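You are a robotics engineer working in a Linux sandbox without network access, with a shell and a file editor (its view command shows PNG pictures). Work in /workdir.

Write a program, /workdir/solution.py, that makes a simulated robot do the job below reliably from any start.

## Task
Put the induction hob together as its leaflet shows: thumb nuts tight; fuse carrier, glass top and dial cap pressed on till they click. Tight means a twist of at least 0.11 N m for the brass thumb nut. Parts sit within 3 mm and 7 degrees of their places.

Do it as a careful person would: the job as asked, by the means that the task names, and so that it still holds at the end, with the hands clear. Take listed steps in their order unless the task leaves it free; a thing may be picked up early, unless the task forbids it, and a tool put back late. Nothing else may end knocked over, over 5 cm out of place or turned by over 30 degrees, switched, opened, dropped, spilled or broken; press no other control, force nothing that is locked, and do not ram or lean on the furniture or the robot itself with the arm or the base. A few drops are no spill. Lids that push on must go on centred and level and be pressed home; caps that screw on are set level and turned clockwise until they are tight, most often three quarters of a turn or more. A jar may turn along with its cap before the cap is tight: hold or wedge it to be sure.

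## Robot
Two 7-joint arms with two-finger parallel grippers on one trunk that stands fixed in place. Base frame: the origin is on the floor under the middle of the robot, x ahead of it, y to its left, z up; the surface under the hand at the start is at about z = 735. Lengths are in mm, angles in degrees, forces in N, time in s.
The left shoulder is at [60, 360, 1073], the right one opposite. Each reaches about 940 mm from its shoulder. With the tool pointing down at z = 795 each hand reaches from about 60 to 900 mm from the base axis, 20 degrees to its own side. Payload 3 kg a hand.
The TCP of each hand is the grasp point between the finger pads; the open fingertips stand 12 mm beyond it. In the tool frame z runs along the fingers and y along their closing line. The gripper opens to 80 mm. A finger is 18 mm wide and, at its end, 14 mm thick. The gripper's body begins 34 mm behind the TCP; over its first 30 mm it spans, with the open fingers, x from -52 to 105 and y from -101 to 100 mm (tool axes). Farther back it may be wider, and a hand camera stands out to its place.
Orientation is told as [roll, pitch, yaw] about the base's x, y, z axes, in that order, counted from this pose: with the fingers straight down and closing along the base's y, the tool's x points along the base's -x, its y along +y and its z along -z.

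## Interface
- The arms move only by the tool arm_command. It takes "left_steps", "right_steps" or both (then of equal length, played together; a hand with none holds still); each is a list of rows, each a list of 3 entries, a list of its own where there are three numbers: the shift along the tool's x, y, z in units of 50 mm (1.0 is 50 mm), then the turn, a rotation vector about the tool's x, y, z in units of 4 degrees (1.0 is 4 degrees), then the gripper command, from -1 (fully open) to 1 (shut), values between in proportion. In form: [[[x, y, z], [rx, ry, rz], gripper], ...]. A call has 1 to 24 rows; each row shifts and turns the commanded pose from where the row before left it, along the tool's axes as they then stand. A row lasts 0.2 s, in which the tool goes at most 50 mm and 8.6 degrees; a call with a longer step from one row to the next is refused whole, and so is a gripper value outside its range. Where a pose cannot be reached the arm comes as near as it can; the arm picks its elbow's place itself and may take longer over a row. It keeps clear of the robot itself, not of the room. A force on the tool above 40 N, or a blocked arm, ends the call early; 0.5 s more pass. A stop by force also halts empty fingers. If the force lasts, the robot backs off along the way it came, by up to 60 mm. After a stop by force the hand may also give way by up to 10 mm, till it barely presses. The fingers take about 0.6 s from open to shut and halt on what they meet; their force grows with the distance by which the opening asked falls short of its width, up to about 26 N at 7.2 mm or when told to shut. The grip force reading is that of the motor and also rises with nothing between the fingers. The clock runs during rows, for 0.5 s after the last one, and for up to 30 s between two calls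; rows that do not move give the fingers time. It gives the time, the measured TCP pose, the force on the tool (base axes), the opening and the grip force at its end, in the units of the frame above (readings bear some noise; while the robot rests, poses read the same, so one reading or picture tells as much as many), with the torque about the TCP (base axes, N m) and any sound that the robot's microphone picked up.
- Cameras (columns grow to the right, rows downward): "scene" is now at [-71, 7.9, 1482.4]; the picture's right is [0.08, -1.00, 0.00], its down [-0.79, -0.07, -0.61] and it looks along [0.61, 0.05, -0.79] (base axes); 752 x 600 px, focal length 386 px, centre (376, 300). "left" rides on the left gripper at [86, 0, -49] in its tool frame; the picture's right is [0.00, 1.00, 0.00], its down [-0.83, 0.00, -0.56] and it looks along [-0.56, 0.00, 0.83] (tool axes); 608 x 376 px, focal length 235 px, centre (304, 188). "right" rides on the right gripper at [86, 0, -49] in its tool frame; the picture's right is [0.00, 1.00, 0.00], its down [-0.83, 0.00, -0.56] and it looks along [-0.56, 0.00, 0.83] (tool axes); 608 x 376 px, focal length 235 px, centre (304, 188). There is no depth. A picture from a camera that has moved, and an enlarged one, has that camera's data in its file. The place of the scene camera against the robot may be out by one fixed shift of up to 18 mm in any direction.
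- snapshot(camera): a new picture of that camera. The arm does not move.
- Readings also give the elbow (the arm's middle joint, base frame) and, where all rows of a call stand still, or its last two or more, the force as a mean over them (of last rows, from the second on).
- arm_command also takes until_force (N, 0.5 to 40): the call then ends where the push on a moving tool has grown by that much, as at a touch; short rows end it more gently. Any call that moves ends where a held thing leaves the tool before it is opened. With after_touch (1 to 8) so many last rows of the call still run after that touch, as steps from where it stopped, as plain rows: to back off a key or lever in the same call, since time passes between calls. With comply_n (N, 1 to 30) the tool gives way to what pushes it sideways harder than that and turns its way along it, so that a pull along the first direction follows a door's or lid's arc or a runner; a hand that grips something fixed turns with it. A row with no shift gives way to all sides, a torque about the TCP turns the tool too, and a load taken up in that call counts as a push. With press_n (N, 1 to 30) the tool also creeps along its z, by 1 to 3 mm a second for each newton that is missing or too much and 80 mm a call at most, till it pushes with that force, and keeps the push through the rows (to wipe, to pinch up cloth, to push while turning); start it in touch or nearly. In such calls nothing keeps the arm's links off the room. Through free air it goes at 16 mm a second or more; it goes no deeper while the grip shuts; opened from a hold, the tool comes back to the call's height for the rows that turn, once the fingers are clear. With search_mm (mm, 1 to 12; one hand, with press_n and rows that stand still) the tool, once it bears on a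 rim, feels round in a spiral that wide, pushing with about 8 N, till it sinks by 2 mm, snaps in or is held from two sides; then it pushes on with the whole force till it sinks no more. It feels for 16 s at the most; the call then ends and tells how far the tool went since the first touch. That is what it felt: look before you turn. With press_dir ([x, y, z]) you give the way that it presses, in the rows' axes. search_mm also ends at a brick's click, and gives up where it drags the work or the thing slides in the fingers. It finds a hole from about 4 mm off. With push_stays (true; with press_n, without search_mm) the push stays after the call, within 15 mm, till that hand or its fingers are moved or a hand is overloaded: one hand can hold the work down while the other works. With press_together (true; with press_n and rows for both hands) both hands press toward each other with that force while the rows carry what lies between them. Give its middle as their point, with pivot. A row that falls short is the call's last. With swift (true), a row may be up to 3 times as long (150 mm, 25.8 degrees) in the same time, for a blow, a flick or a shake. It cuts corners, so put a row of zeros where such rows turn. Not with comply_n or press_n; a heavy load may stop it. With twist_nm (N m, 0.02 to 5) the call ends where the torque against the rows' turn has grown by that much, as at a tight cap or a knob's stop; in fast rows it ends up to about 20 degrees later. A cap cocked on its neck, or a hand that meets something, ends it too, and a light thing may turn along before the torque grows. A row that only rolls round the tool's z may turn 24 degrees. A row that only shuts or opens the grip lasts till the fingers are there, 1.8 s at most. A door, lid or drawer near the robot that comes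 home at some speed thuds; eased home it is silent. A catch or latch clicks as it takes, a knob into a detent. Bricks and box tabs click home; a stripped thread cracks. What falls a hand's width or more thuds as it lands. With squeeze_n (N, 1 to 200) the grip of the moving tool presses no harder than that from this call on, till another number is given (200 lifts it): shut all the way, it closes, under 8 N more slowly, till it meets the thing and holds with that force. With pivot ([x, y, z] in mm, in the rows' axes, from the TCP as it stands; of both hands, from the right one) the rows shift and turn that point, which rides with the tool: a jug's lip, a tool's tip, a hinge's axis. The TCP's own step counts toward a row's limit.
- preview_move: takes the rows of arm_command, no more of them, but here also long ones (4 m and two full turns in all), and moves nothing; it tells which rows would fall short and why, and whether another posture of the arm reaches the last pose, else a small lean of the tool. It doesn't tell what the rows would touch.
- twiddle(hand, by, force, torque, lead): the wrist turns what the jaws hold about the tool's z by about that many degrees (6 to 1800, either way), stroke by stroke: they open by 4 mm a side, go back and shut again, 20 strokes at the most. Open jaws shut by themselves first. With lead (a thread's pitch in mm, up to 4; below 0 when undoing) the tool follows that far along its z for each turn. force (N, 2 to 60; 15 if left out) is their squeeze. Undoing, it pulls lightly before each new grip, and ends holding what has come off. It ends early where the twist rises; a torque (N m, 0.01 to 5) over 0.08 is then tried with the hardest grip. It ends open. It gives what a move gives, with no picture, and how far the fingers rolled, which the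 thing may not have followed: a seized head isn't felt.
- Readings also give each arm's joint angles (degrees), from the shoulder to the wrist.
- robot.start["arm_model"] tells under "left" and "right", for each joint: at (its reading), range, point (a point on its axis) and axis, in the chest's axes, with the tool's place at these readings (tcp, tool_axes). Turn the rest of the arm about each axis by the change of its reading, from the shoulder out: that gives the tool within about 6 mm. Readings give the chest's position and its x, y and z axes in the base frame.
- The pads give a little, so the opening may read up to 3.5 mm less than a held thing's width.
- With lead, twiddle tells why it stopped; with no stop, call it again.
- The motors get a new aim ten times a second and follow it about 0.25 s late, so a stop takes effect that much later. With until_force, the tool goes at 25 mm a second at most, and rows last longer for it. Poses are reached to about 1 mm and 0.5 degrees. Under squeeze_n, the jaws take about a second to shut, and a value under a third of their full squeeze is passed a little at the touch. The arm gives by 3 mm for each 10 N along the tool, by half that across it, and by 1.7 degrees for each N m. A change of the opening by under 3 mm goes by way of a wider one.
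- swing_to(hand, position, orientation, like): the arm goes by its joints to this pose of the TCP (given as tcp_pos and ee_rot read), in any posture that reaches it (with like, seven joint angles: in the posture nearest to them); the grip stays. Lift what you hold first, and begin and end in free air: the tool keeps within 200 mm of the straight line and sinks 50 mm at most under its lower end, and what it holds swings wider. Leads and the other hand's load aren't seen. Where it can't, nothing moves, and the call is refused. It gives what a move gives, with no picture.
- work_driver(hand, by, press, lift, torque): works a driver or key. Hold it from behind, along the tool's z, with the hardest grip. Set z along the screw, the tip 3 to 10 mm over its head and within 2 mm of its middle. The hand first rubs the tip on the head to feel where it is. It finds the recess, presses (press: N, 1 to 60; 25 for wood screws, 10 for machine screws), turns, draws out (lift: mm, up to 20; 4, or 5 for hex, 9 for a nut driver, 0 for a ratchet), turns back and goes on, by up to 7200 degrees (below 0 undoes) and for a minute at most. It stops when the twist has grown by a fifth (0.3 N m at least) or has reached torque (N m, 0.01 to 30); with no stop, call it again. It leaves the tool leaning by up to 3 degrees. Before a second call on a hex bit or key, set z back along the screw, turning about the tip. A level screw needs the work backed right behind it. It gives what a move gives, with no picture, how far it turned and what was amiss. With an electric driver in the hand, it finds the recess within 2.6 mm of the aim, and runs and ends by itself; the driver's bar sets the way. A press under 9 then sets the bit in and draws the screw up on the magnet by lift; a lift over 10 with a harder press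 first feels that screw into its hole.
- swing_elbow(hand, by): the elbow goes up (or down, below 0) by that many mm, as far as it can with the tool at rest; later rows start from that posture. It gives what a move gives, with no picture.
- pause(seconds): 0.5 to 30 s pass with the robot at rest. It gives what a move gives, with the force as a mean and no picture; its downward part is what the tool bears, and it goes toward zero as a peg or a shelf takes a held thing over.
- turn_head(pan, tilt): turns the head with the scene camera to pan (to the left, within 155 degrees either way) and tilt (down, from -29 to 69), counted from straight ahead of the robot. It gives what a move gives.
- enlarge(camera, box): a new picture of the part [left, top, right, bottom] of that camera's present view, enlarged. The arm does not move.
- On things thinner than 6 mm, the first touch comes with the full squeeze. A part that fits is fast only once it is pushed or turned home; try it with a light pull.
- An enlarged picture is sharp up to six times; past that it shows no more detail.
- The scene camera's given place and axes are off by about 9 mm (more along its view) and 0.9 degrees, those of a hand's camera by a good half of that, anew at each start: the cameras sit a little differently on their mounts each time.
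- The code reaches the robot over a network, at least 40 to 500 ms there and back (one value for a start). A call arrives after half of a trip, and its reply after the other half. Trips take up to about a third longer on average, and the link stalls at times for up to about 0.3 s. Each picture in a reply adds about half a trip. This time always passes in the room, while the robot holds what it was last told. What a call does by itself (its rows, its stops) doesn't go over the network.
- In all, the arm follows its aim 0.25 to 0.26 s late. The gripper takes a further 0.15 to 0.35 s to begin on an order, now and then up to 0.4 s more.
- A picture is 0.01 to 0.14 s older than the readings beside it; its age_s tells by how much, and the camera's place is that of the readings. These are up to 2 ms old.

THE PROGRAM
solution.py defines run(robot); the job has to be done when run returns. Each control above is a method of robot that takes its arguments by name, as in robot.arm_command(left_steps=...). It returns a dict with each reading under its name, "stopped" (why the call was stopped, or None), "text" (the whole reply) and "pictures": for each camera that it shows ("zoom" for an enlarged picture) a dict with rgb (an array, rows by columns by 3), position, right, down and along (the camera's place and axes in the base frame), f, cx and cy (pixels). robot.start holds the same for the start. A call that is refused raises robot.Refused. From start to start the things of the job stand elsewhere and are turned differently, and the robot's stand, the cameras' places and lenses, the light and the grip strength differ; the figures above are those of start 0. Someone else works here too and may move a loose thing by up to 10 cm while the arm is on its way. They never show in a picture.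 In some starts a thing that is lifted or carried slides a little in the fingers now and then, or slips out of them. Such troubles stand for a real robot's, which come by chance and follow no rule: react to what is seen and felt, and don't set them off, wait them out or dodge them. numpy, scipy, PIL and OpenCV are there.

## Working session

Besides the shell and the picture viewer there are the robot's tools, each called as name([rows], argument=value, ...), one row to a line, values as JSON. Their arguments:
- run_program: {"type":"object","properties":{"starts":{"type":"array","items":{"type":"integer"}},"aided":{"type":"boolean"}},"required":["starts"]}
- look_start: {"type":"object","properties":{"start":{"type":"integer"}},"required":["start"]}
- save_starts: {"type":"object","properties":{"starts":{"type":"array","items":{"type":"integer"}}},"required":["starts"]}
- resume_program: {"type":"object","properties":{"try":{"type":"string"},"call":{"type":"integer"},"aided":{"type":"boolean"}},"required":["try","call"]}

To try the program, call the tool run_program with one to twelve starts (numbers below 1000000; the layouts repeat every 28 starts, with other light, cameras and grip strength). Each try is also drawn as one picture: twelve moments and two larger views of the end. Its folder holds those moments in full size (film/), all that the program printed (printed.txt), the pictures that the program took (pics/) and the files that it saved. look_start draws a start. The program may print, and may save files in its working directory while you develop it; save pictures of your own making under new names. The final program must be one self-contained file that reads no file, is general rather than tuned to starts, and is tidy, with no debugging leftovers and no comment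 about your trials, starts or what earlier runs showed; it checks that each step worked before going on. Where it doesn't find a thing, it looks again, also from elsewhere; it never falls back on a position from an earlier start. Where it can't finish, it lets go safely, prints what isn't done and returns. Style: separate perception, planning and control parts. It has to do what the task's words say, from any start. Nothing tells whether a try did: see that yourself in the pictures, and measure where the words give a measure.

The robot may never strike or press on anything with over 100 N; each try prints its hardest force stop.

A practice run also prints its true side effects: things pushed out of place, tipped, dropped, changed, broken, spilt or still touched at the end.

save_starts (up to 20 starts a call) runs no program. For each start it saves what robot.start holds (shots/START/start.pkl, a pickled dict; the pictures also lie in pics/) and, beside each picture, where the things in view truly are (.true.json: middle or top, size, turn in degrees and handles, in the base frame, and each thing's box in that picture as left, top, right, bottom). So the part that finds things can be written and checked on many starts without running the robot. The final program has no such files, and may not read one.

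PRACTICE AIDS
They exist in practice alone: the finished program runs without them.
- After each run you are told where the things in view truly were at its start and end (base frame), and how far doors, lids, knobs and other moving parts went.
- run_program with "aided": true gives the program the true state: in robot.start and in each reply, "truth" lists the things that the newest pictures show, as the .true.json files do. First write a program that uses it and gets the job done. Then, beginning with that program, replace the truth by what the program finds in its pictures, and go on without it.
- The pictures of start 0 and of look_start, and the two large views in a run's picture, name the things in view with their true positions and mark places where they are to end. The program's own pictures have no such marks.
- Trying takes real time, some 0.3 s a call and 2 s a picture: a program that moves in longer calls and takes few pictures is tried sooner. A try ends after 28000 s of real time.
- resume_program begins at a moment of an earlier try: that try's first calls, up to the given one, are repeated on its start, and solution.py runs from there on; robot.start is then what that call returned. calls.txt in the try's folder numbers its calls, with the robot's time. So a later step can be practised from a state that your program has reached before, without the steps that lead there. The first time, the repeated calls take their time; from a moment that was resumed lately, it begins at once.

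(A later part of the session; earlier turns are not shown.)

```bash
cd /workdir; cat dev/harness.py dev/t6.py; cat dry.sh
```

```text
import json, time, traceback
NAMES={'hob base':'base','hob fan rotor':'rotor','hob fan bracket':'bracket','air guide':'guide','hob main board':'main board','hob heat sink':'sink','mains inlet':'inlet','vent grille':'grille','hob coil':'coil','green key board':'key board','display module':'display','red fuse carrier':'fuse','brass thumb nut':'nut','hob glass top':'glass','hob dial cap':'cap','heat sensor':'sensor','hob parts rack':'rack','glass rest':'rest'}
def lines(o): return [l[:230] for l in o['text'].split('\n') if not l.startswith(('left_','right_','clock','chest','head','left joints','right joints','stopped','picture')) and l.strip()]
def show(pose): return ' '.join(f'{v:.1f}' for v in np.r_[pose[:3,3],Rotation.from_matrix(pose[:3,:3]).as_euler('xyz',degrees=True)])
class DEV: seen={}; rec=None; n=0; truth=[]; clock=0; log=None; t0=time.process_time(); trials=[]; crew=None; job=None
def log(*a):
    DEV.log=DEV.log or open('log.txt','w'); print(f'[{DEV.n} {DEV.clock:.0f}s]',*a,file=DEV.log,flush=True)
def record(name,k,o):
    DEV.rec=DEV.rec or open('replies.jsonl','w')
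    r={a:b for a,b in o.items() if a not in('pictures','truth')}; r['pictures']={c:{a:b for a,b in p.items() if a!='rgb'} for c,p in o.get('pictures',{}).items()}; r['n']=DEV.n
    print(json.dumps([name,k,r],default=lambda v:np.asarray(v).tolist()),file=DEV.rec,flush=True)
_recognise=recognise
def recognise(wanted,*a,**k):
    r=_recognise(wanted,*a,**k); log('  recognise',wanted[0] if len(wanted)==1 else '',len(a[0]),'views:',', '.join(f'{b.kind} {m:.2f} @{b.centre[0]:.0f},{b.centre[1]:.0f}' for b,m in r.items())); return r
_call=Link.call
def _logged(self,name,**k):
    DEV.n+=1
    if DEV.clock>3000: raise RuntimeError('TIME CAP')
    try: o=_call(self,name,**k)
    except Trouble as t: log('  refused',t); raise
    DEV.clock=o.get('clock',DEV.clock)
    if o.get('truth'):
        DEV.truth=o['truth']
        for t in o['truth']: DEV.seen[(t['name'],tuple(t['centre']))]=t
    record(name,k,o)
    if name not in('snapshot','enlarge'):
        opts={a:b for a,b in k.items() if 'steps' not in a and a not in('like','orientation','position','hand')}; L=[l for l in lines(o) if 'ran' not in l[:5]]
        sides=[s for s in('left','right') if s+'_steps' in k or k.get('hand')==s]; st=o['stopped'] or ''
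        if 'changed by as much' in st: st='TOUCH'
        if opts or L or st or name!='arm_command' or len(sides)>1: log('  .',name[:5],*opts.items(),*[f"{s[0]} z {o[s+'_tcp_pos'][2]} F {o[s+'_force']} w {o[s+'_gripper_width']}" for s in sides],st[:230],*L,*([f"T {o[sides[0]+'_wrist_torque'][2]}"] if name=='twiddle' or 'twist_nm' in k else []))
    return o
Link.call=_logged
def overlay(pic,body,others):
    im=((pic.rgb[...,::-1]/255.)**.7*255).astype('uint8'); m=EdgeMatch(body,pic,others,1.0)
    if len(m.pixels):
        for q,o in zip(m.pixels,m.misses(.7)[1]>.14): cv2.circle(im,(int(q[0]*16),int(q[1]*16)),10,(255,255,0) if o else (255,0,255),-1,cv2.LINE_AA,4)
    return im
_trial=Scene.trial
def _logtrial(self,body,pose,pictures,*a,**k):
    r=_trial(self,body,pose,pictures,*a,**k); DEV.trials.append((r,pictures)); return r
Scene.trial=_logtrial
def _fitlog(tag,scene,body,pose,extra):
    if not DEV.trials: return
    pictures=DEV.trials[0][1]; ims=[overlay(p,Body(body.kind,pose),[b for b in scene.bodies if b is not body]) for p in pictures[-2:]]
    cv2.imwrite(f'f{DEV.n:04d}_{body.kind[:5].replace(" ","")}.jpg',np.hstack([cv2.resize(i,(608,376)) for i in ims]),[1,80])
    T=[r[0] for r,_ in DEV.trials]; log('  '+tag,body.kind,'/'.join(f'{v:.2f}' for v in T) if len(T)<5 else f'{T[0]:.2f}/{T[1]:.2f}/..{len(T)}../{max(T):.2f}',extra); DEV.trials=[]
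_refit=Scene.refit
def _logrefit(self,body,pictures,*a,**k):
    before=body.pose; DEV.trials=[]; ok=_refit(self,body,pictures,*a,**k); pose=body.pose if ok else max(DEV.trials,key=lambda t:t[0][0])[0][1]
    _fitlog('fit' if ok else 'FIT-FAIL',self,body,pose,'d '+show(inverse(before)@pose)); return ok
Scene.refit=_logrefit
_see=Handler.see_load
def _logsee(self,hand,*a):
    before=hand.hold; DEV.trials=[]; body=hand.load
    try: return _see(self,hand,*a)
    finally: _fitlog('held',self.scene,body,body.pose,'d '+show(pose_of((hand.hold-before)[:3,3],hand.hold[:3,:3]@before[:3,:3].T))+f' w {hand.opening}')
Handler.see_load=_logsee
def traced(cls,name,before=None,after=None):
    f=getattr(cls,name); static=isinstance(cls.__dict__[name],staticmethod)
    def g(*a,**k):
        if before: log(name,before(*a))
        r=f(*a,**k)
        if after: log(name,'->',after(r,*a))
        return r
    setattr(cls,name,staticmethod(g) if static else g)
traced(Handler,'grasp',lambda s,h,b,g,o:f'{b.kind} {h.side} lean {g.lean} skew {g.skew} handle {g.handle.width} open {o:.0f} {truth_vs(b)}')
traced(Handler,'set_down',lambda s,h,g:f'{h.load.kind} {show(g)}')
traced(Handler,'lower',None,lambda r,s,h,seat,goal:f'{r} {h.height_over(goal):.1f} of {seat.entry} xy {np.round((h.tool@h.hold-goal)[:2,3],1)}')
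traced(Handler,'resists',None,lambda r,h,g:f'{r} z {h.tool[2,3]:.1f}')
traced(Handler,'set_upright',lambda s,b:f'{b.kind} {show(b.pose)}')
traced(Pair,'take',lambda s,b,g:f'PAIR {b.kind} {show(b.pose)} to {show(g)}')
traced(Handler,'error',None,lambda r,s,b,seat,*h:f'{b.kind} {r[0]:.1f} mm {r[1]:.1f} deg {truth_vs(b)}')
traced(Handler,'press',lambda s,b,f,*a:f'{b.kind} {f}')
traced(Finder,'find_again',lambda s,b,n:f'{b.kind} {n.round()}',lambda r,s,b,n:f'{show(b.pose)} {truth_vs(b)}')
_init=Trouble.__init__
def _loginit(self,*a):
    _init(self,*a); log('TROUBLE',*a,'@',' '.join(f'{f.name}:{f.lineno}' for f in traceback.extract_stack()[-7:-1] if f.name not in('g','__init__')))
Trouble.__init__=_loginit
def truth_vs(body):
    T=[t for t in DEV.truth if NAMES.get(t['name'])==body.kind]
    if not T: return ''
    t=min(T,key=lambda t:np.linalg.norm(np.subtract(t['centre'],body.centre))); return f"vs truth {np.round(body.centre-t['centre'],1)} yaw {wrap(yaw_of(body.pose)-t['yaw'],SYMMETRY.get(body.kind,360) or 1):.1f} tilt {t['tilt']}"
def save_state(crew,name,job=None):
    sc=crew.scene; json.dump(dict(n=DEV.n,table=[sc.table.pose.tolist(),sc.table.half.tolist()],bodies=[(b.kind,b.pose.tolist(),sc.bodies.index(sc.parents[b]) if b in sc.parents else None) for b in sc.bodies],truth=list(DEV.seen.values()),
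      parts=[(LEAFLET.index(s),sc.bodies.index(b)) for s,b in job.parts.items()] if job else [],start={k:crew.link.robot.start[k] for k in('arm_model','chest position')},
      hands=[(h.mount.offset.tolist(),np.median(h.biases,axis=0).tolist(),h.asked,h.mount.table) for h in crew.hands]),open(f's_{name}.json','w'),default=lambda v:np.asarray(v).tolist()); log('STATE',name)
def load_state(robot,path):
    d=json.load(open(path)); crew=Crew.__new__(Crew); robot.start.update(d['start']) if 'arm_model' not in robot.start else None
    crew.link=Link(robot); crew.hands=[Hand(crew.link,s) for s in('left','right')]; crew.reaches=[h.reach for h in crew.hands]; crew._relief=None,None
    crew.scene=sc=Scene(Table(*map(np.array,d['table']))); sc.bodies=[Body(k,np.array(p)) for k,p,_ in d['bodies']]
    sc.parents={b:sc.bodies[r[2]] for b,r in zip(sc.bodies,d['bodies']) if r[2] is not None}; crew.surveyed=True; DEV.n=d['n']
    for h,(m,b,a,t) in zip(crew.hands,d['hands']): h.mount.offset,h.biases,h.asked,h.mount.table=np.array(m),[np.array(b)]*30,a,None if t is None else np.array(t,np.float32)
    job=Job(crew); job.parts={LEAFLET[s]:sc.bodies[b] for s,b in d['parts']}; return crew,job

traced(Job,'shift_glass',lambda s,x:f'{x}')
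traced(Job,'clear_away',lambda s,b:f'{b.kind} {apply(inverse(s.rest.pose),b.centre).round()}')
traced(Job,'clear_round_glass',None,lambda r,s:(save_state(s.crew,'clear',s),s.scene.missing())[1])
traced(Job,'raise_base',None,lambda r,s:save_state(s.crew,'base',s))
traced(Job,'lower_base',None,lambda r,s:save_state(s.crew,'stand',s))
traced(Job,'close',None,lambda r,s,seat:save_state(s.crew,'glass',s))
traced(Job,'mount',None,lambda r,s,seat:save_state(s.crew,f'{LEAFLET.index(seat):02d}{seat.kind[:4]}',s))
def run(robot):
    crew=Crew(robot); record('start',{},robot.start)
    try:
        Survey(crew).run(); sc=crew.scene; save_state(crew,'survey')
        log('missing',sc.missing(),'table',sc.table.z,sc.first('base').pose[2,3],[show(h.mount.offset) for h in crew.hands],'cpu',time.process_time()-DEV.t0)
        job=Job(crew); job.TRIES=4; skip=set(); und=job.undone; job.undone=lambda:[s for s in und() if s not in skip]
        while True:
            try: job.run(); break
            except Trouble:
                step=job.next_step(); log('GIVE UP',step[0].__name__,step[1:] and step[1].kind); job.back_off(); job.empty_hands()
                if step[0]==job.mount: skip.add(step[1])
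                elif step[0]==job.clear_round_glass and job.shifts: job.shifts=[]
                else: break
        for h in crew.hands: crew.park(h)
        log('END undone',[s.kind for s in und()])
    except Exception: log(traceback.format_exc()[-900:])
    log('cpu',time.process_time()-DEV.t0)
#!/bin/sh
export MALLOC_TRIM_THRESHOLD_=500000000 MALLOC_MMAP_THRESHOLD_=500000000 OMP_NUM_THREADS=1
cd /workdir; echo "$@" | xargs -P2 -n1 python3 dev/dry.py | cut -c1-${W:-400}
```

```bash
cd /workdir; cat src/c_models.py src/e_scene.py; cat tmp/g86.py; cat dev/rp.py
```

```text
COIL_AT = np.array([-28.0, 0.0])
EARS = (25.0, 180.0, -70.0)
STUDS = [COIL_AT + 92 * heading(angle)[:2] for angle in EARS]


def base_solids():
    wall = dict(tone="dark", bevel=0.8)
    solids = [box(-146, 146, -108, 108, 4, 7, **wall),
              box(-146, 146, -108, -105, 7, 44, **wall), box(143, 146, -105, 105, 7, 44, **wall),
              box(-146, 56.8, 105, 108, 7, 44, **wall), box(83.2, 146, 105, 108, 7, 44, **wall),
              box(56.8, 83.2, 105, 108, 7, 16, **wall),
              box(-146, -143, -105, -90.2, 7, 44, **wall), box(-146, -143, -19.8, 105, 7, 44, **wall),
              box(-146, -143, -90.2, -19.8, 7, 11.5, **wall),
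              rod(0, 0, 60, 0, 4, "dark"), rod(45, -35, 1.2, 8.5, 22, "metal"), rod(45, -35, 6, 7, 8.5, "dark"),
              disc(45, -35, 48, 19, "dark"), disc(45, -35, 45.4, 19, "dark")]
    for x, y in STUDS:
        solids += [rod(x, y, 6.2, 7, 38, "dark"), rod(x, y, 2, 38, 52, "white", 1.0)]
    for y in (-72, 60):
        solids += [box(108, 134, y - 5, y + 5, 7, 44, "dark"), rod(121, y, 2.1, 44, 52, "white", 1.5)]
    for x in (-11, 101):
        solids += [box(x - 5, x + 5, -44, -26, 7, 25.5, "dark"), rod(x, -35, 2.1, 25.5, 33.5, "white", 1.5)]
    for x in (-44, -92):
        solids.append(rod(x, 6, 2.1, 7, 16.5, "white", 1.5))
    for x, y, pin in ((-119, 35, True), (19, 91, True), (19, 35, False), (-119, 91, False)):
        solids += [rod(x, y, 4.5, 7, 12, "dark")] + [rod(x, y, 2.1, 12, 19.3, "white", 1.5)] * pin
    return solids


def rotor_solids():
    solids = [rod(0, 0, 15, 0, 16, "grey"), disc(0, 0, 2.3, 16)]
    for k, side in itertools.product(range(7), (1, -1)):
        frame = pose_of((0, 0, 4.5), turn("z", k * 360 / 7) @ turn("x", 25) @ turn("z", 11 * side))
        solids.append(box(14, 42.5, -7 * side, 1.4 * side, -0.5, 0.5, "grey", 0, frame))
    return solids


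def bracket_solids():
    return [box(-63, 63, -10, 10, 0, 4, "dark"), rod(0, 0, 17, 0, 12, "dark", 1.2), disc(0, 0, 13, 12.2, "white"),
            disc(-56, 0, 2.5, 4), disc(56, 0, 2.5, 4)]


def guide_solids():
    return [box(-36, 36, -9, 9, 0, 3, "white"), box(-36, 36, 5, 9, 3, 27, "white"),
            disc(-24, -2, 2.5, 3), disc(24, -2, 2.5, 3)]


def main_board_solids():
    return [box(-75, 75, -35, 35, 0, 2, "yellow", 0), box(-32.5, 1, -22.5, -5, 2, 23.2, "dark", 1.2),
            box(17.2, 51, 15.7, 28.2, 2, 19.5, "dark", 1.2), box(-61.7, -43.5, -20, -4, 2, 16, "wood", 1.0),
            rod(-38, -28, 4, 2, 13, "dark"), rod(-3.6, 19.6, 11.5, 2, 9.2, "copper", 4),
            box(-58.5, -21.5, 12.4, 15.5, 2, 9, "white"), box(-58.5, -21.5, 28.5, 31.6, 2, 9, "white"),
            box(-58.5, -55.5, 15.5, 28.5, 2, 9, "white"), box(-24.5, -21.5, 15.5, 28.5, 2, 9, "white"),
            disc(69, 28, 3.1, 2), disc(-69, -28, 3.1, 2), disc(16, -12, 2.4, 2), disc(56, -12, 2.4, 2)]


def fuse_solids():
    return [box(-15, 15, -6, 6, 0, 19, "red", 0.8), patch(-10, 10, -2, 2, 19.2, "white")]


def sink_solids():
    solids = [box(-28, 28, -17, 17, 6, 11, "metal"), rod(-20, 0, 1.8, 0, 6, "metal"), rod(20, 0, 1.8, 0, 6, "metal")]
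    return solids + [box(x - 1.15, x + 1.15, -17, 17, 11, 28, "metal") for x in np.linspace(-26.9, 26.9, 8)]


def grille_solids():
    return [box(-1.9, 1.9, -34.6, 34.6, 0, 24, "grey")] + [
        box(1.9 * sx, 6 * sx, 30 * sy, 40 * sy, 0, 24, "grey", 0.8) for sx in (1, -1) for sy in (1, -1)]


def inlet_solids():
    return [box(-16.6, 16.6, -11.5, 4.5, 0, 20, "grey", 0.8), box(-12.7, 12.7, 4.5, 8.3, 0, 20, "grey"),
            box(-16.6, 16.6, 8.3, 11.5, 0, 20, "grey", 0.8),
            box(-7.4, -6.6, -8.2, -3.2, 20, 21.5, "brass", 0), box(6.6, 7.4, -8.2, -3.2, 20, 21.5, "brass", 0)]


def coil_solids():
    solids = [rod(0, 0, 78, 0, 8, "dark", 0.5), disc(0, 0, 74.8, 8, "copper"),
              rod(0, 0, 17, 8, 17, "dark"), disc(0, 0, 7.5, 17)]
    for angle in EARS:
        solids += [box(76, 101, -8, 8, 0, 4, "dark", frame=flat_pose(0, 0, 0, angle)),
                   disc(*92 * heading(angle)[:2], 2.4, 4)]
    return solids + [box(17, 75, -6.3, 6.3, 8, 8.3, "dark", 0, flat_pose(0, 0, 0, 60 * k)) for k in range(6)]


def sensor_solids():
    return [rod(0, 0, 11, 9, 16.4, "white"), rod(0, 0, 7, 2.6, 9, "white"), rod(0, 0, 5.8, 0, 2.6, "white"),
            disc(0, 0, 6.9, 17, "metal")]


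def nut_solids():
    return [rod(0, 0, 9, 0, 12, "brass"), disc(0, 0, 2.3, 12)]


def key_board_solids():
    return [box(-17, 17, -85, 85, 0, 2, "green", 0), box(-8, 8, -18, 2, 2, 13, "white", 0.8),
            box(-8, 8, -50, -34, 2, 13, "metal"), rod(0, -42, 3, 13, 34.5, "metal", 1.5),
            disc(0, 60, 3, 2), disc(0, -72, 3, 2), disc(0, 44, 1.7, 2), disc(0, 16, 1.7, 2)]


def display_solids():
    return [box(-9.8, 9.8, -18.8, 18.8, 5.8, 18, "white", 0.3), patch(-9.5, 9.5, -18.5, 18.5, 18, "red"),
            rod(0, -14, 1.2, 0, 5.8, "metal"), rod(0, 14, 1.2, 0, 5.8, "metal")]


def glass_solids():
    return [box(-156.2, 156.2, -118.1, 118.1, 0, 31, "grey", 0.5), patch(-143, 143, -105, 105, 31, "glass"),
            disc(121, -42, 4.7, 31), patch(110, 132, 10.5, 48.7, 31, "red"), disc(-28, 0, 82.6, 31, "glass")]


def cap_solids():
    return [rod(0, 0, 16.2, 0, 14.6, "metal", 0.3), rod(0, 0, 14.5, 14.6, 16.2, "metal")]


def rack_solids():
    return [box(-95, 95, -25, 25, 0, 10, "wood", 0.6), disc(54.5, 0, 7.5, 10), disc(-1, -14, 1.8, 10), disc(-1, 14, 1.8, 10)]


def rest_solids():
    return [box(x - 10, x + 10, -122, 122, 0, 28, "wood") for x in (-80, 80)] + [box(-70, 70, -14, 14, 0, 9, "wood")]


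def leaflet_solids():
    """The leaning sheet and its foot; x runs along the lower edge and y to the back."""
    return [box(-210, 210, -1, 1, 0, 298, "print", 0, pose_of((0, -95.5, 0), turn("x", -28))),
            box(-210, 210, -90, 96.5, 0, 2, "white", 0)]


def column_solids():
    """The robot's arm up to its shoulder."""
    return [rod(0, 0, 100, 0, 420, "white")]


def ring_solids():
    """The ring printed on the glass: an edge with no other near it."""
    return [rod(-28, 0, 82.6, 30.7, 31.1, "glass")]


def gripper_solids(opening):
    """The hand in its tool frame: body, cable box, camera and its arm, then the two fingers."""
    solids = [box(-21, 21, -102, 102, -112, -35, "white"), box(-53, -21, -17, 17, -82, -43, "dark"),
              box(-17, 17, -20, 20, -31, 0, "dark", frame=pose_of((86, 0, -54), turn("y", -34))),
              box(20, 85, -8, 8, -100, -68, "dark")]
    for side in (1, -1):
        inner = side * opening / 2
        slant = pose_of((0, inner + side * 10.5, -6), turn("x", side * 31))
        solids += [box(-9, 9, inner, inner + side * 14, -6, 12.2, "dark"),
                   box(-10, 10, -4, 4, -22, 0, "white", frame=slant),
                   box(-10.5, 10.5, inner + side * 10, inner + side * 27, -35, -23, "white")]
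    return solids


SHAPES = {name: Shape(build(), step) for name, build, step in (
    ("base", base_solids, 3.0), ("rotor", rotor_solids, 2.0), ("bracket", bracket_solids, 2.0),
    ("guide", guide_solids, 1.6), ("main board", main_board_solids, 2.0), ("fuse", fuse_solids, 1.0),
    ("sink", sink_solids, 2.0), ("grille", grille_solids, 1.5), ("inlet", inlet_solids, 1.0),
    ("coil", coil_solids, 3.0), ("sensor", sensor_solids, 1.0), ("nut", nut_solids, 0.8),
    ("key board", key_board_solids, 2.0), ("display", display_solids, 1.2), ("glass", glass_solids, 4.0),
    ("cap", cap_solids, 1.2), ("rack", rack_solids, 3.0),
    ("rest", rest_solids, 4.0), ("leaflet", leaflet_solids, 8.0), ("column", column_solids, 30.0),
    ("ring", ring_solids, 4.0))}

# The least turn about its upright axis that leaves a thing as it was; 0 for round things.
SYMMETRY = {"rotor": 360 / 7, "bracket": 180, "fuse": 180, "sink": 180, "grille": 180, "display": 180, "rest": 180,
            "sensor": 0, "nut": 0, "cap": 0}


@functools.lru_cache(maxsize=None)
def hand_shape(opening):
    return Shape(gripper_solids(opening)[4:], 2.0)


@functools.lru_cache(maxsize=None)
def hand_points(opening):
    """Points over the hand: dense on the fingers, sparse on the rest."""
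    clouds = [np.vstack([solid.corners, solid.edges(step)[0], solid.skin(step)[0]])
              for solid in gripper_solids(opening) for step in [3.0 if solid.half.max() < 15 else 7.0]]
    points = np.vstack(clouds)
    return points[points[:, 2] > -100]


def base_on_glass(base, glass):
    """How the base comes to rest: where two of its feet are past the glass's end, it sinks till its bottom bears."""
    feet, tall = 125.0, 3.0
    middle = apply(inverse(base), glass[:3, 3])[0]
    span, hinge = feet + SHAPES["glass"].high[0] - abs(middle), pose_of((np.sign(middle) * feet, 0, 0))
    tilt = np.degrees(tall / span) * (span < 2 * feet - 8)
    return base @ hinge @ pose_of(rotation=turn("y", -np.sign(middle) * tilt)) @ inverse(hinge)


class Scene:
    """What is known of the table and the things on it."""

    def __init__(self, table):
        self.table, self.bodies = table, []
        self.parents = {}  # for each part that has been put on: the thing that it rides on

    def first(self, kind):
        return next((body for body in self.bodies if body.kind == kind), None)

    def loose(self, *kinds):
        """The parts that have not been put on yet; of all kinds if none is given."""
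        kinds = kinds or [seat.kind for seat in LEAFLET if seat.kind != "glass"]
        return [body for body in self.bodies if body.kind in kinds and body not in self.parents]

    def missing(self):
        """The kinds of the parts that have not been found."""
        kinds = ["base"] + [seat.kind for seat in LEAFLET]
        for body in self.bodies:
            if body.kind in kinds:
                kinds.remove(body.kind)
        return kinds

    def family(self, body):
        """A body and all that rides on it."""
        children = [child for child, parent in self.parents.items() if parent is body]
        return [body] + [member for child in children for member in self.family(child)]

    def without(self, *bodies):
        gone = [member for body in bodies for member in self.family(body)]
        return [body for body in self.bodies if body not in gone]

    def move(self, body, pose):
        change = pose @ inverse(body.pose)
        for member in self.family(body):
            member.pose = squared(change @ member.pose)

    def floor(self, point, body=None):
        """The height at which a thing, or the given one, would stand at this point; pegs sink into the rack."""
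        decks = {"rack": 3, "glass": 31, "base": 7, "main board": 2, "coil": 8, "key board": 2}
        heights, rest = [self.table.z], self.first("rest")
        if body and body.kind == "glass":
            return self.table.z + rest.shape.high[2] * (point is None or np.linalg.norm((point - rest.centre)[:2]) < 125)
        for other in self.without(body) if point is not None else ():
            deck = other.shape.bulk[0]
            if other.kind in decks and deck.gap(np.array([*apply(inverse(other.pose), point)[:2], deck.pose[2, 3]])) < 0:
                heights.append(other.pose[2, 3] + decks[other.kind])
        return max(heights)

    def ground(self, body):
        """Sets a thing that is seen about level on the table, the rest or the glass exactly there; whether it is."""
        floor = self.floor(body.centre, body)
        level = tilt_of(body.pose) < (0.6 if body.kind == "glass" else 4) and abs(body.pose[2, 3] - floor) < 3.5
        if not level or (floor > self.table.z and body.kind not in ("base", "glass")):
            return False
        pose = flat_pose(*body.pose[:2, 3], floor, yaw_of(body.pose))
        self.move(body, base_on_glass(pose, self.first("glass").pose) if body.kind == "base" and floor > self.table.z else pose)
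        return True

    def whole(self, body):
        """One shape for a body and all that rides on it."""
        return Shape([replace(solid, pose=inverse(body.pose) @ member.pose @ solid.pose)
                      for member in self.family(body) for solid in member.shape.solids], body.shape.step)

    def settle(self, body, floor):
        """Lets a thing that has been released fall into the nearest attitude in which it can rest."""
        up = unit(nearest_up(body.kind, body.pose)) if tipped(body.pose) else UP
        attitude = attitude_of(body.pose[:3, :3] @ up) @ body.pose[:3, :3]
        self.move(body, resting(body.kind, attitude, np.array([*body.centre[:2], floor]), 0))

    def variants(self, body):
        """The other poses in which a thing at rest would look much the same."""
        poses = [body.pose @ change for change in lookalikes(body.kind)]
        if len(attitudes(body.kind)) > 1 and not tipped(body.pose):
            spot = np.array([*body.centre[:2], self.floor(body.centre, body)])
            poses += [resting(body.kind, attitude, spot, yaw_of(body.pose) + half) for attitude in attitudes(body.kind)
                      for half in ((0, 180) if attitude[2, 2] < 1 else (0,))]
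        return poses

    def explains(self, point):
        """Whether a known thing is at this point; things may stand in the rack, though."""
        return any(body.shape.gap(apply(inverse(body.pose), point)) < 5 for body in self.bodies if body.kind != "rack")

    def belief(self, body, shift=20.0, turned=20.0):
        """How far a thing at rest may be from where it is thought to be."""
        tippy = len(attitudes(body.kind)) > 1 or tilt_of(body.pose) > 1
        height = 3.0 if tippy or body.pose[2, 3] > self.table.z + 1 else 0.3
        return Belief((shift, shift, height, *[4.0 if tippy else 0.1] * 2, turned))

    def trial(self, body, pose, pictures, belief, reaches=(3, 1.5, 0.7, 0.4)):
        """Fits a body, starting from a pose: the share of its edges that are borne out, and the pose found."""
        trial = Body(body.kind, pose)
        result = fit({trial: belief}, pictures, [other for other in self.bodies if other is not body], reaches)[trial]
        return result.borne if result.seen > 0.04 else 0.0, trial.pose

    def refit(self, body, pictures, belief, reaches=(3, 1.5, 0.7, 0.4), least=0.42, starts=()):
        """Fits a body anew, also from other starts; it and its riders take the best pose if that is borne out."""
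        borne, pose = self.trial(body, body.pose, pictures, belief, reaches)
        for start in starts:
            other = self.trial(body, start, pictures, belief, reaches)
            borne, pose = other if other[0] > borne + 0.02 else (borne, pose)
        if borne > least:
            self.move(body, pose)
            body.borne = borne
        return borne > least
exec(open('/workdir/dev/rp.py').read())
R=Run('029_start86','s_01roto.json'); sc=R.scene; reaches=R.reaches
g=sc.first('guide'); rel=Relief(sc.table,sc.without(g)); up=nearest_up('guide',g.pose)
for grips,att in turnings('guide',up,1):
    print('first',[(show(x.tool),x.handle.width,[bool(taking(r,x,g.pose,rel)) for r in reaches]) for x in grips],att[2])
gr=turning_grips('guide',up,up)
print([(round(tilt_of(g.pose@x.tool)),x.handle.width,bool(taking(reaches[1],x,g.pose,rel)),bool(taking(reaches[1],x,g.pose,Relief(sc.table,[])))) for x in gr])
print(g.cloud[:,2].min())
for gone in [b for b in sc.bodies if distance(b.pose,g.pose)<420 and b is not g and b not in sc.parents]:
    print(gone.kind, bool(plan_righting(R.reaches,g,Relief(sc.table,sc.without(g,gone)))))
exec(open('/workdir/dev/core.py').read())
def records(run):
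    files=sorted(glob.glob(f'/workdir/runs/{run}/pics/*.png'),key=lambda f:int(os.path.basename(f).split('_')[0])); first=[f for f in files if os.path.basename(f).startswith('000_')]; files=[f for f in files if f not in first]; out=[]
    for line in open(f'/workdir/runs/{run}/replies.jsonl'):
        try: name,k,r=json.loads(line)
        except Exception: break
        for c,p in r['pictures'].items():
            if name=='start': p['file']=f'/workdir/runs/{run}/pics/000_{c}.png'
            elif files: p['file']=files.pop(0)
        out.append((name,k,r))
    return out
def withrgb(p): return dict(p,rgb=cv2.imread(p['file'])[...,::-1].copy())
class Run:
    def __init__(self,run,state='s_survey.json'):
        self.R=records(run); self.start=self.R[0][2]; self.mounts={c:Mount() for c in('left','right','scene')}; self.shots=[]; rd=self.start; f=f'/workdir/runs/{run}/{state}'
        for n,(name,k,r) in enumerate(self.R):
            n=r.get('n',n)
            if 'left_tcp_pos' in r: rd=r
            if name in('snapshot','enlarge') and 'file' in list(r['pictures'].values())[0]: self.shots.append((n,name,k['camera'],list(r['pictures'].values())[0],rd))
        if os.path.exists(f):
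            self.state=d=json.load(open(f)); self.scene=sc=Scene(Table(*map(np.array,d['table']))); sc.bodies=[Body(k,np.array(p)) for k,p,_ in d['bodies']]
            sc.parents={b:sc.bodies[r[2]] for b,r in zip(sc.bodies,d['bodies']) if r[2] is not None}
            for c,h in zip(('left','right'),d['hands']): self.mounts[c].offset=np.array(h[0]); self.mounts[c].bias=np.array(h[1])*(int(run[:3])>23)
            self.truth=d['truth']
        self.reaches=[Reach(s,self.start['arm_model'][s],self.start['chest position']) for s in('left','right')] if 'arm_model' in self.start else None
    def pic(self,n):
        _,name,c,p,rd=next(s for s in self.shots if s[0]==n); q=Picture(withrgb(p),self.mounts[c]); q.n=n; q.cam=c; q.stated=shifted(q.stated,getattr(self.mounts[c],'bias',0*UP))
        if c!='scene': q.screens=[Body('hand',q.stated@inverse(CAMERA_IN_TOOL),hand_shape(round(rd[c+'_gripper_width'])))]
        return q
    def snaps(self): return [s[0] for s in self.shots if s[1]=='snapshot']
    def zooms(self): return [s[0] for s in self.shots if s[1]=='enlarge']
    def true(self,kind): return [t for t in self.truth if NAMES.get(t['name'])==kind]
def draw(pic,bodies,others=None):
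    im=gam(pic.rgb[...,::-1],.7).copy()
    for b in bodies:
        m=EdgeMatch(b,pic,bodies if others is None else others,1.0)
        if len(m.pixels):
            for q,o in zip(m.pixels,m.misses(.7)[1]>.14): cv2.circle(im,(int(q[0]*16),int(q[1]*16)),9,(255,255,0) if o else (255,0,255),-1,cv2.LINE_AA,4)
    cv2.putText(im,str(getattr(pic,'n','')),(4,16),0,.55,(0,255,255),1); return im
```

```bash
cd /workdir; cat src/b_shapes.py src/a_geometry.py
```

```text
# ======================================================================================
# Shapes. Each thing is a set of boxes and upright cylinders; z = 0 is its lowest point.
# ======================================================================================

@dataclass(eq=False)
class Solid:
    """A box or a cylinder. A flat one is a hole or a print: it has an outline but no bulk."""
    pose: np.ndarray
    half: np.ndarray
    tone: str
    round: bool = False
    bevel: float = 0.0

    @property
    def flat(self):
        return self.half[2] == 0

    def corners(self):
        rim = [heading(a)[:2] for a in range(0, 360, 15)] if self.round else itertools.product((1, -1), repeat=2)
        return apply(self.pose, np.array([(x, y, z) for x, y in rim for z in (1, -1)]) * self.half)

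    def gap(self, points):
        """Distance of points from the solid, below zero inside it."""
        local = (points - self.pose[:3, 3]) @ self.pose[:3, :3]
        over = np.abs(local) - self.half
        if self.round:
            over = np.stack([np.hypot(local[..., 0], local[..., 1]) - self.half[0], over[..., 2]], -1)
        return np.linalg.norm(np.maximum(over, 0), axis=-1) + np.minimum(over.max(-1), 0)

    def hides(self, points, eye, shrink=0.15):
        """Which of the points the solid hides from the eye."""
        start = (points - self.pose[:3, 3]) @ self.pose[:3, :3]
        way = (eye - self.pose[:3, 3]) @ self.pose[:3, :3] - start
        way[np.abs(way) < 1e-9] = 1e-9
        half = np.maximum(self.half - shrink, 0.01)
        one, other = (-half - start) / way, (half - start) / way
        enter, leave = np.minimum(one, other), np.maximum(one, other)
        if self.round:
            a = (way[:, :2] ** 2).sum(1)
            b = (way[:, :2] * start[:, :2]).sum(1)
            root = b * b - a * ((start[:, :2] ** 2).sum(1) - half[0] ** 2)
            span = np.where(root > 0, np.sqrt(np.abs(root)), -1e9)
            enter[:, :2], leave[:, :2] = ((-b - span) / a)[:, None], ((-b + span) / a)[:, None]
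        return np.maximum(enter.max(1), 0) < np.minimum(leave.min(1), 1)

    @functools.lru_cache(maxsize=64)
    def edges(self, step):
        """Points along the edges, with the normals of the two faces that meet there."""
        rows = []
        if self.round:
            for angle in spaced(0, 360, min(30, np.degrees(step / self.half[0]))):
                out = heading(angle)
                for side in (1,) if self.flat else (1, -1):
                    rows.append((out * self.half[0] + side * self.half[2] * UP, side * UP, out))
        else:
            axes = np.eye(3)
            for along, a, b in ((0, 2, 1), (1, 2, 0)) + (() if self.flat else ((2, 0, 1),)):
                for sign_a, sign_b in itertools.product((1,) if self.flat else (1, -1), (1, -1)):
                    corner = sign_a * self.half[a] * axes[a] + sign_b * self.half[b] * axes[b]
                    rows += [(corner + t * axes[along], sign_a * axes[a], sign_b * axes[b])
                             for t in spaced(-self.half[along], self.half[along], step)]
        points, first, second = np.array(rows).transpose(1, 0, 2)
        return apply(self.pose, points), first @ self.pose[:3, :3].T, second @ self.pose[:3, :3].T

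    def skin(self, step):
        """Points spread over the faces, with their normals."""
        hx, hy, hz = self.half
        rows = [((x, y, side * hz), side * UP) for side in ((1,) if self.flat else (1, -1))
                for x in spaced(-hx, hx, step) for y in spaced(-hy, hy, step)
                if not self.round or np.hypot(x, y) < hx]
        for z in () if self.flat else spaced(-hz, hz, step):
            if self.round:
                rows += [(heading(a) * hx + z * UP, heading(a))
                         for a in spaced(0, 360, min(90, np.degrees(step / hx)))]
            else:
                rows += [((s * hx, y, z), (s, 0, 0)) for s in (1, -1) for y in spaced(-hy, hy, step)]
                rows += [((x, s * hy, z), (0, s, 0)) for s in (1, -1) for x in spaced(-hx, hx, step)]
        points, normals = np.array(rows, float).transpose(1, 0, 2)
        return apply(self.pose, points), normals @ self.pose[:3, :3].T


def box(x0, x1, y0, y1, z0, z1, tone, bevel=0.4, frame=None):
    pose = pose_of(((x0 + x1) / 2, (y0 + y1) / 2, (z0 + z1) / 2))
    half = np.abs([x1 - x0, y1 - y0, z1 - z0]) / 2
    return Solid(pose if frame is None else frame @ pose, half, tone, False, bevel)


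def rod(x, y, radius, z0, z1, tone, bevel=0.0):
    return Solid(pose_of((x, y, (z0 + z1) / 2)), np.array([radius, radius, (z1 - z0) / 2]), tone, True, bevel)


def disc(x, y, radius, z, tone="hole"):
    return rod(x, y, radius, z, z, tone)


def patch(x0, x1, y0, y1, z, tone):
    return box(x0, x1, y0, y1, z, z, tone, 0.0)


class Shape:
    """The solids of a thing, with sample points on their visible edges and faces."""

    def __init__(self, solids, step):
        self.solids, self.step = solids, step
        self.bulk = [s for s in solids if not s.flat]
        parts = [self._true_edges(index, solid) for index, solid in enumerate(solids)]
        self.edge, self.first, self.second, self.bevel, self.weight, self.owner = map(np.concatenate, zip(*parts))
        parts = [self._true_skin(solid) for solid in solids]
        self.skin, self.normal, self.tone = map(np.concatenate, zip(*parts))
        self.cloud = np.vstack([self.edge, self.skin])
        self.corners = np.vstack([solid.corners for solid in solids])
        ends = np.cumsum([0] + [len(solid.corners) for solid in solids])
        self.parts = [slice(*pair) for pair in zip(ends, ends[1:])]
        self.hull = self.corners[ConvexHull(self.corners).vertices]
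        self.tones = sorted({solid.tone for solid in solids} - {"hole"})
        self.low, self.high = self.cloud.min(0), self.cloud.max(0)
        self.centre = (self.low + self.high) / 2
        self.radius = float(np.linalg.norm(self.cloud - self.centre, axis=1).max())

    def gap(self, points):
        return np.min([solid.gap(points) for solid in self.bulk], axis=0)

    def hides(self, points, eye):
        return np.any([solid.hides(points, eye) for solid in self.bulk], axis=0)

    def _true_edges(self, index, solid):
        """Drops the edges that lie inside the thing or between faces that look alike."""
        points, first, second = solid.edges(self.step)
        if solid.flat:
            keep = self.gap(points + 0.3 * first) > 0
            weight = np.full(len(points), 0.6 if solid.tone == "hole" else 1.0)
            bevel = np.full(len(points), -1.0)
        else:
            a, b, both = (self.gap(points + 0.1 * way) < 0
                          for way in (first - second, second - first, first + second))
            convex, hollow = ~(a | b | both), both & (a ^ b)
            keep, weight = convex | hollow, np.where(convex, 1.0, 0.6)
            bevel = np.where(convex, solid.bevel, -1.0)
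        return tuple(v[keep] for v in (points, first, second, bevel, weight, np.full(len(points), index)))

    def _true_skin(self, solid):
        points, normals = solid.skin(2.2 * self.step)
        keep = self.gap(points + 0.2 * normals) > 0
        for other in self.solids:
            if other.flat and other is not solid:
                keep &= other.gap(points) > 0.3
        return points[keep], normals[keep], np.full(keep.sum(), solid.tone, dtype="U8")

    def outline(self, eye):
        """The edges as seen from the eye: points, tangents, weights and the solid of each."""
        sight = unit(eye - self.edge)
        facing_a, facing_b = (sight * self.first).sum(1), (sight * self.second).sum(1)
        tangent = np.cross(self.first, self.second)
        rim = (facing_a > 0) != (facing_b > 0)
        middle = self.first + self.second
        across = unit(np.cross(tangent, sight))
        across *= np.sign((across * middle).sum(1, keepdims=True))
        inset = np.where(rim[:, None], across, unit(middle)) - middle
        points = self.edge + np.maximum(self.bevel, 0)[:, None] * inset
        weight = self.weight * np.where(rim | (self.bevel < 0), 1.0, 0.4)
        seen = (facing_a > 0.05) | ((facing_b > 0.05) & (self.bevel >= 0)) | (self.bevel < 0)
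        rows = [(self.edge[seen], points[seen], tangent[seen], weight[seen], self.owner[seen])]
        for index, solid in enumerate(self.solids):
            away = (eye - solid.pose[:3, 3])[:2]
            if solid.round and not solid.flat and np.linalg.norm(away) > 1.5 * solid.half[0]:
                spread = np.degrees(np.arccos(solid.half[0] / np.linalg.norm(away)))
                flank = np.array([solid.pose[:3, 3] + heading(bearing(away) + side * spread) * solid.half[0] + z * UP
                                  for side in (1, -1) for z in spaced(-solid.half[2], solid.half[2], self.step)])
                share = min(1.0, 2 * np.linalg.norm(away) / np.linalg.norm(eye - solid.pose[:3, 3]))
                rows.append((flank, flank, np.tile(UP, (len(flank), 1)), np.full(len(flank), share),
                             np.full(len(flank), index)))
        corner, *rest = map(np.concatenate, zip(*rows))
        seen = ~self.hides(corner, eye)
        return tuple(v[seen] for v in rest)

"""Assembles an induction hob with a two-armed robot.

The file has five parts: geometry, the shapes of the things, perception, planning and control.
The job itself, in the leaflet's order, comes last. Lengths are in mm and angles in degrees.
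"""
import collections
import contextlib
import functools
import itertools
from dataclasses import dataclass, field, replace

import cv2
import numpy as np
from scipy import fft, ndimage
from scipy.spatial import ConvexHull
from scipy.spatial.transform import Rotation

# ======================================================================================
# Geometry. A pose is a 4 x 4 matrix.
# ======================================================================================

UP = np.array([0.0, 0.0, 1.0])
TOOL_DOWN = np.diag([-1.0, 1.0, -1.0])


def pose_of(position=(0, 0, 0), rotation=None):
    pose = np.eye(4)
    pose[:3, 3] = position
    if rotation is not None:
        pose[:3, :3] = rotation
    return pose


def turn(axis, degrees):
    """Rotation matrix about 'x', 'y' or 'z'."""
    c, s = np.cos(np.radians(degrees)), np.sin(np.radians(degrees))
    return np.array({"x": [[1, 0, 0], [0, c, -s], [0, s, c]],
                     "y": [[c, 0, s], [0, 1, 0], [-s, 0, c]],
                     "z": [[c, -s, 0], [s, c, 0], [0, 0, 1]]}[axis], float)


def flat_pose(x, y, z, yaw=0.0):
    return pose_of((x, y, z), turn("z", yaw))


def from_rotvec(radians):
    return Rotation.from_rotvec(radians).as_matrix()


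def to_rotvec(rotation):
    return Rotation.from_matrix(rotation).as_rotvec()


def inverse(pose):
    return pose_of(-pose[:3, :3].T @ pose[:3, 3], pose[:3, :3].T)


def squared(pose):
    """The pose without the rounding errors that its axes have gathered."""
    left, _, right = np.linalg.svd(pose[:3, :3])
    return pose_of(pose[:3, 3], left @ right)


def apply(pose, points):
    return np.asarray(points, float) @ pose[:3, :3].T + pose[:3, 3]


def shifted(pose, shift):
    return pose_of(pose[:3, 3] + shift, pose[:3, :3])


def raised(pose, height):
    return shifted(pose, height * UP)


def unit(vectors):
    vectors = np.asarray(vectors, float)
    return vectors / np.maximum(np.linalg.norm(vectors, axis=-1, keepdims=True), 1e-9)


def heading(degrees):
    return np.array([np.cos(np.radians(degrees)), np.sin(np.radians(degrees)), 0.0])


def bearing(vector):
    return float(np.degrees(np.arctan2(vector[1], vector[0])))


def yaw_of(pose):
    return bearing(pose[:3, 0])


def tilt_of(pose):
    return float(np.degrees(np.arccos(np.clip(pose[2, 2], -1, 1))))


def wrap(degrees, period=360.0):
    return (degrees + period / 2) % period - period / 2


def distance(a, b):
    return float(np.linalg.norm(a[:3, 3] - b[:3, 3]))


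def angle_between(a, b):
    return float(np.degrees(np.arccos(np.clip((np.trace(a[:3, :3].T @ b[:3, :3]) - 1) / 2, -1, 1))))


def blend(a, b, share):
    rotvec = to_rotvec(a[:3, :3].T @ b[:3, :3])
    return pose_of(a[:3, 3] + share * (b[:3, 3] - a[:3, 3]), a[:3, :3] @ from_rotvec(share * rotvec))


def spaced(low, high, step):
    """Evenly spread values that keep half a step from both ends."""
    count = max(1, int(round(abs(high - low) / step)))
    return low + (np.arange(count) + 0.5) / count * (high - low)
```

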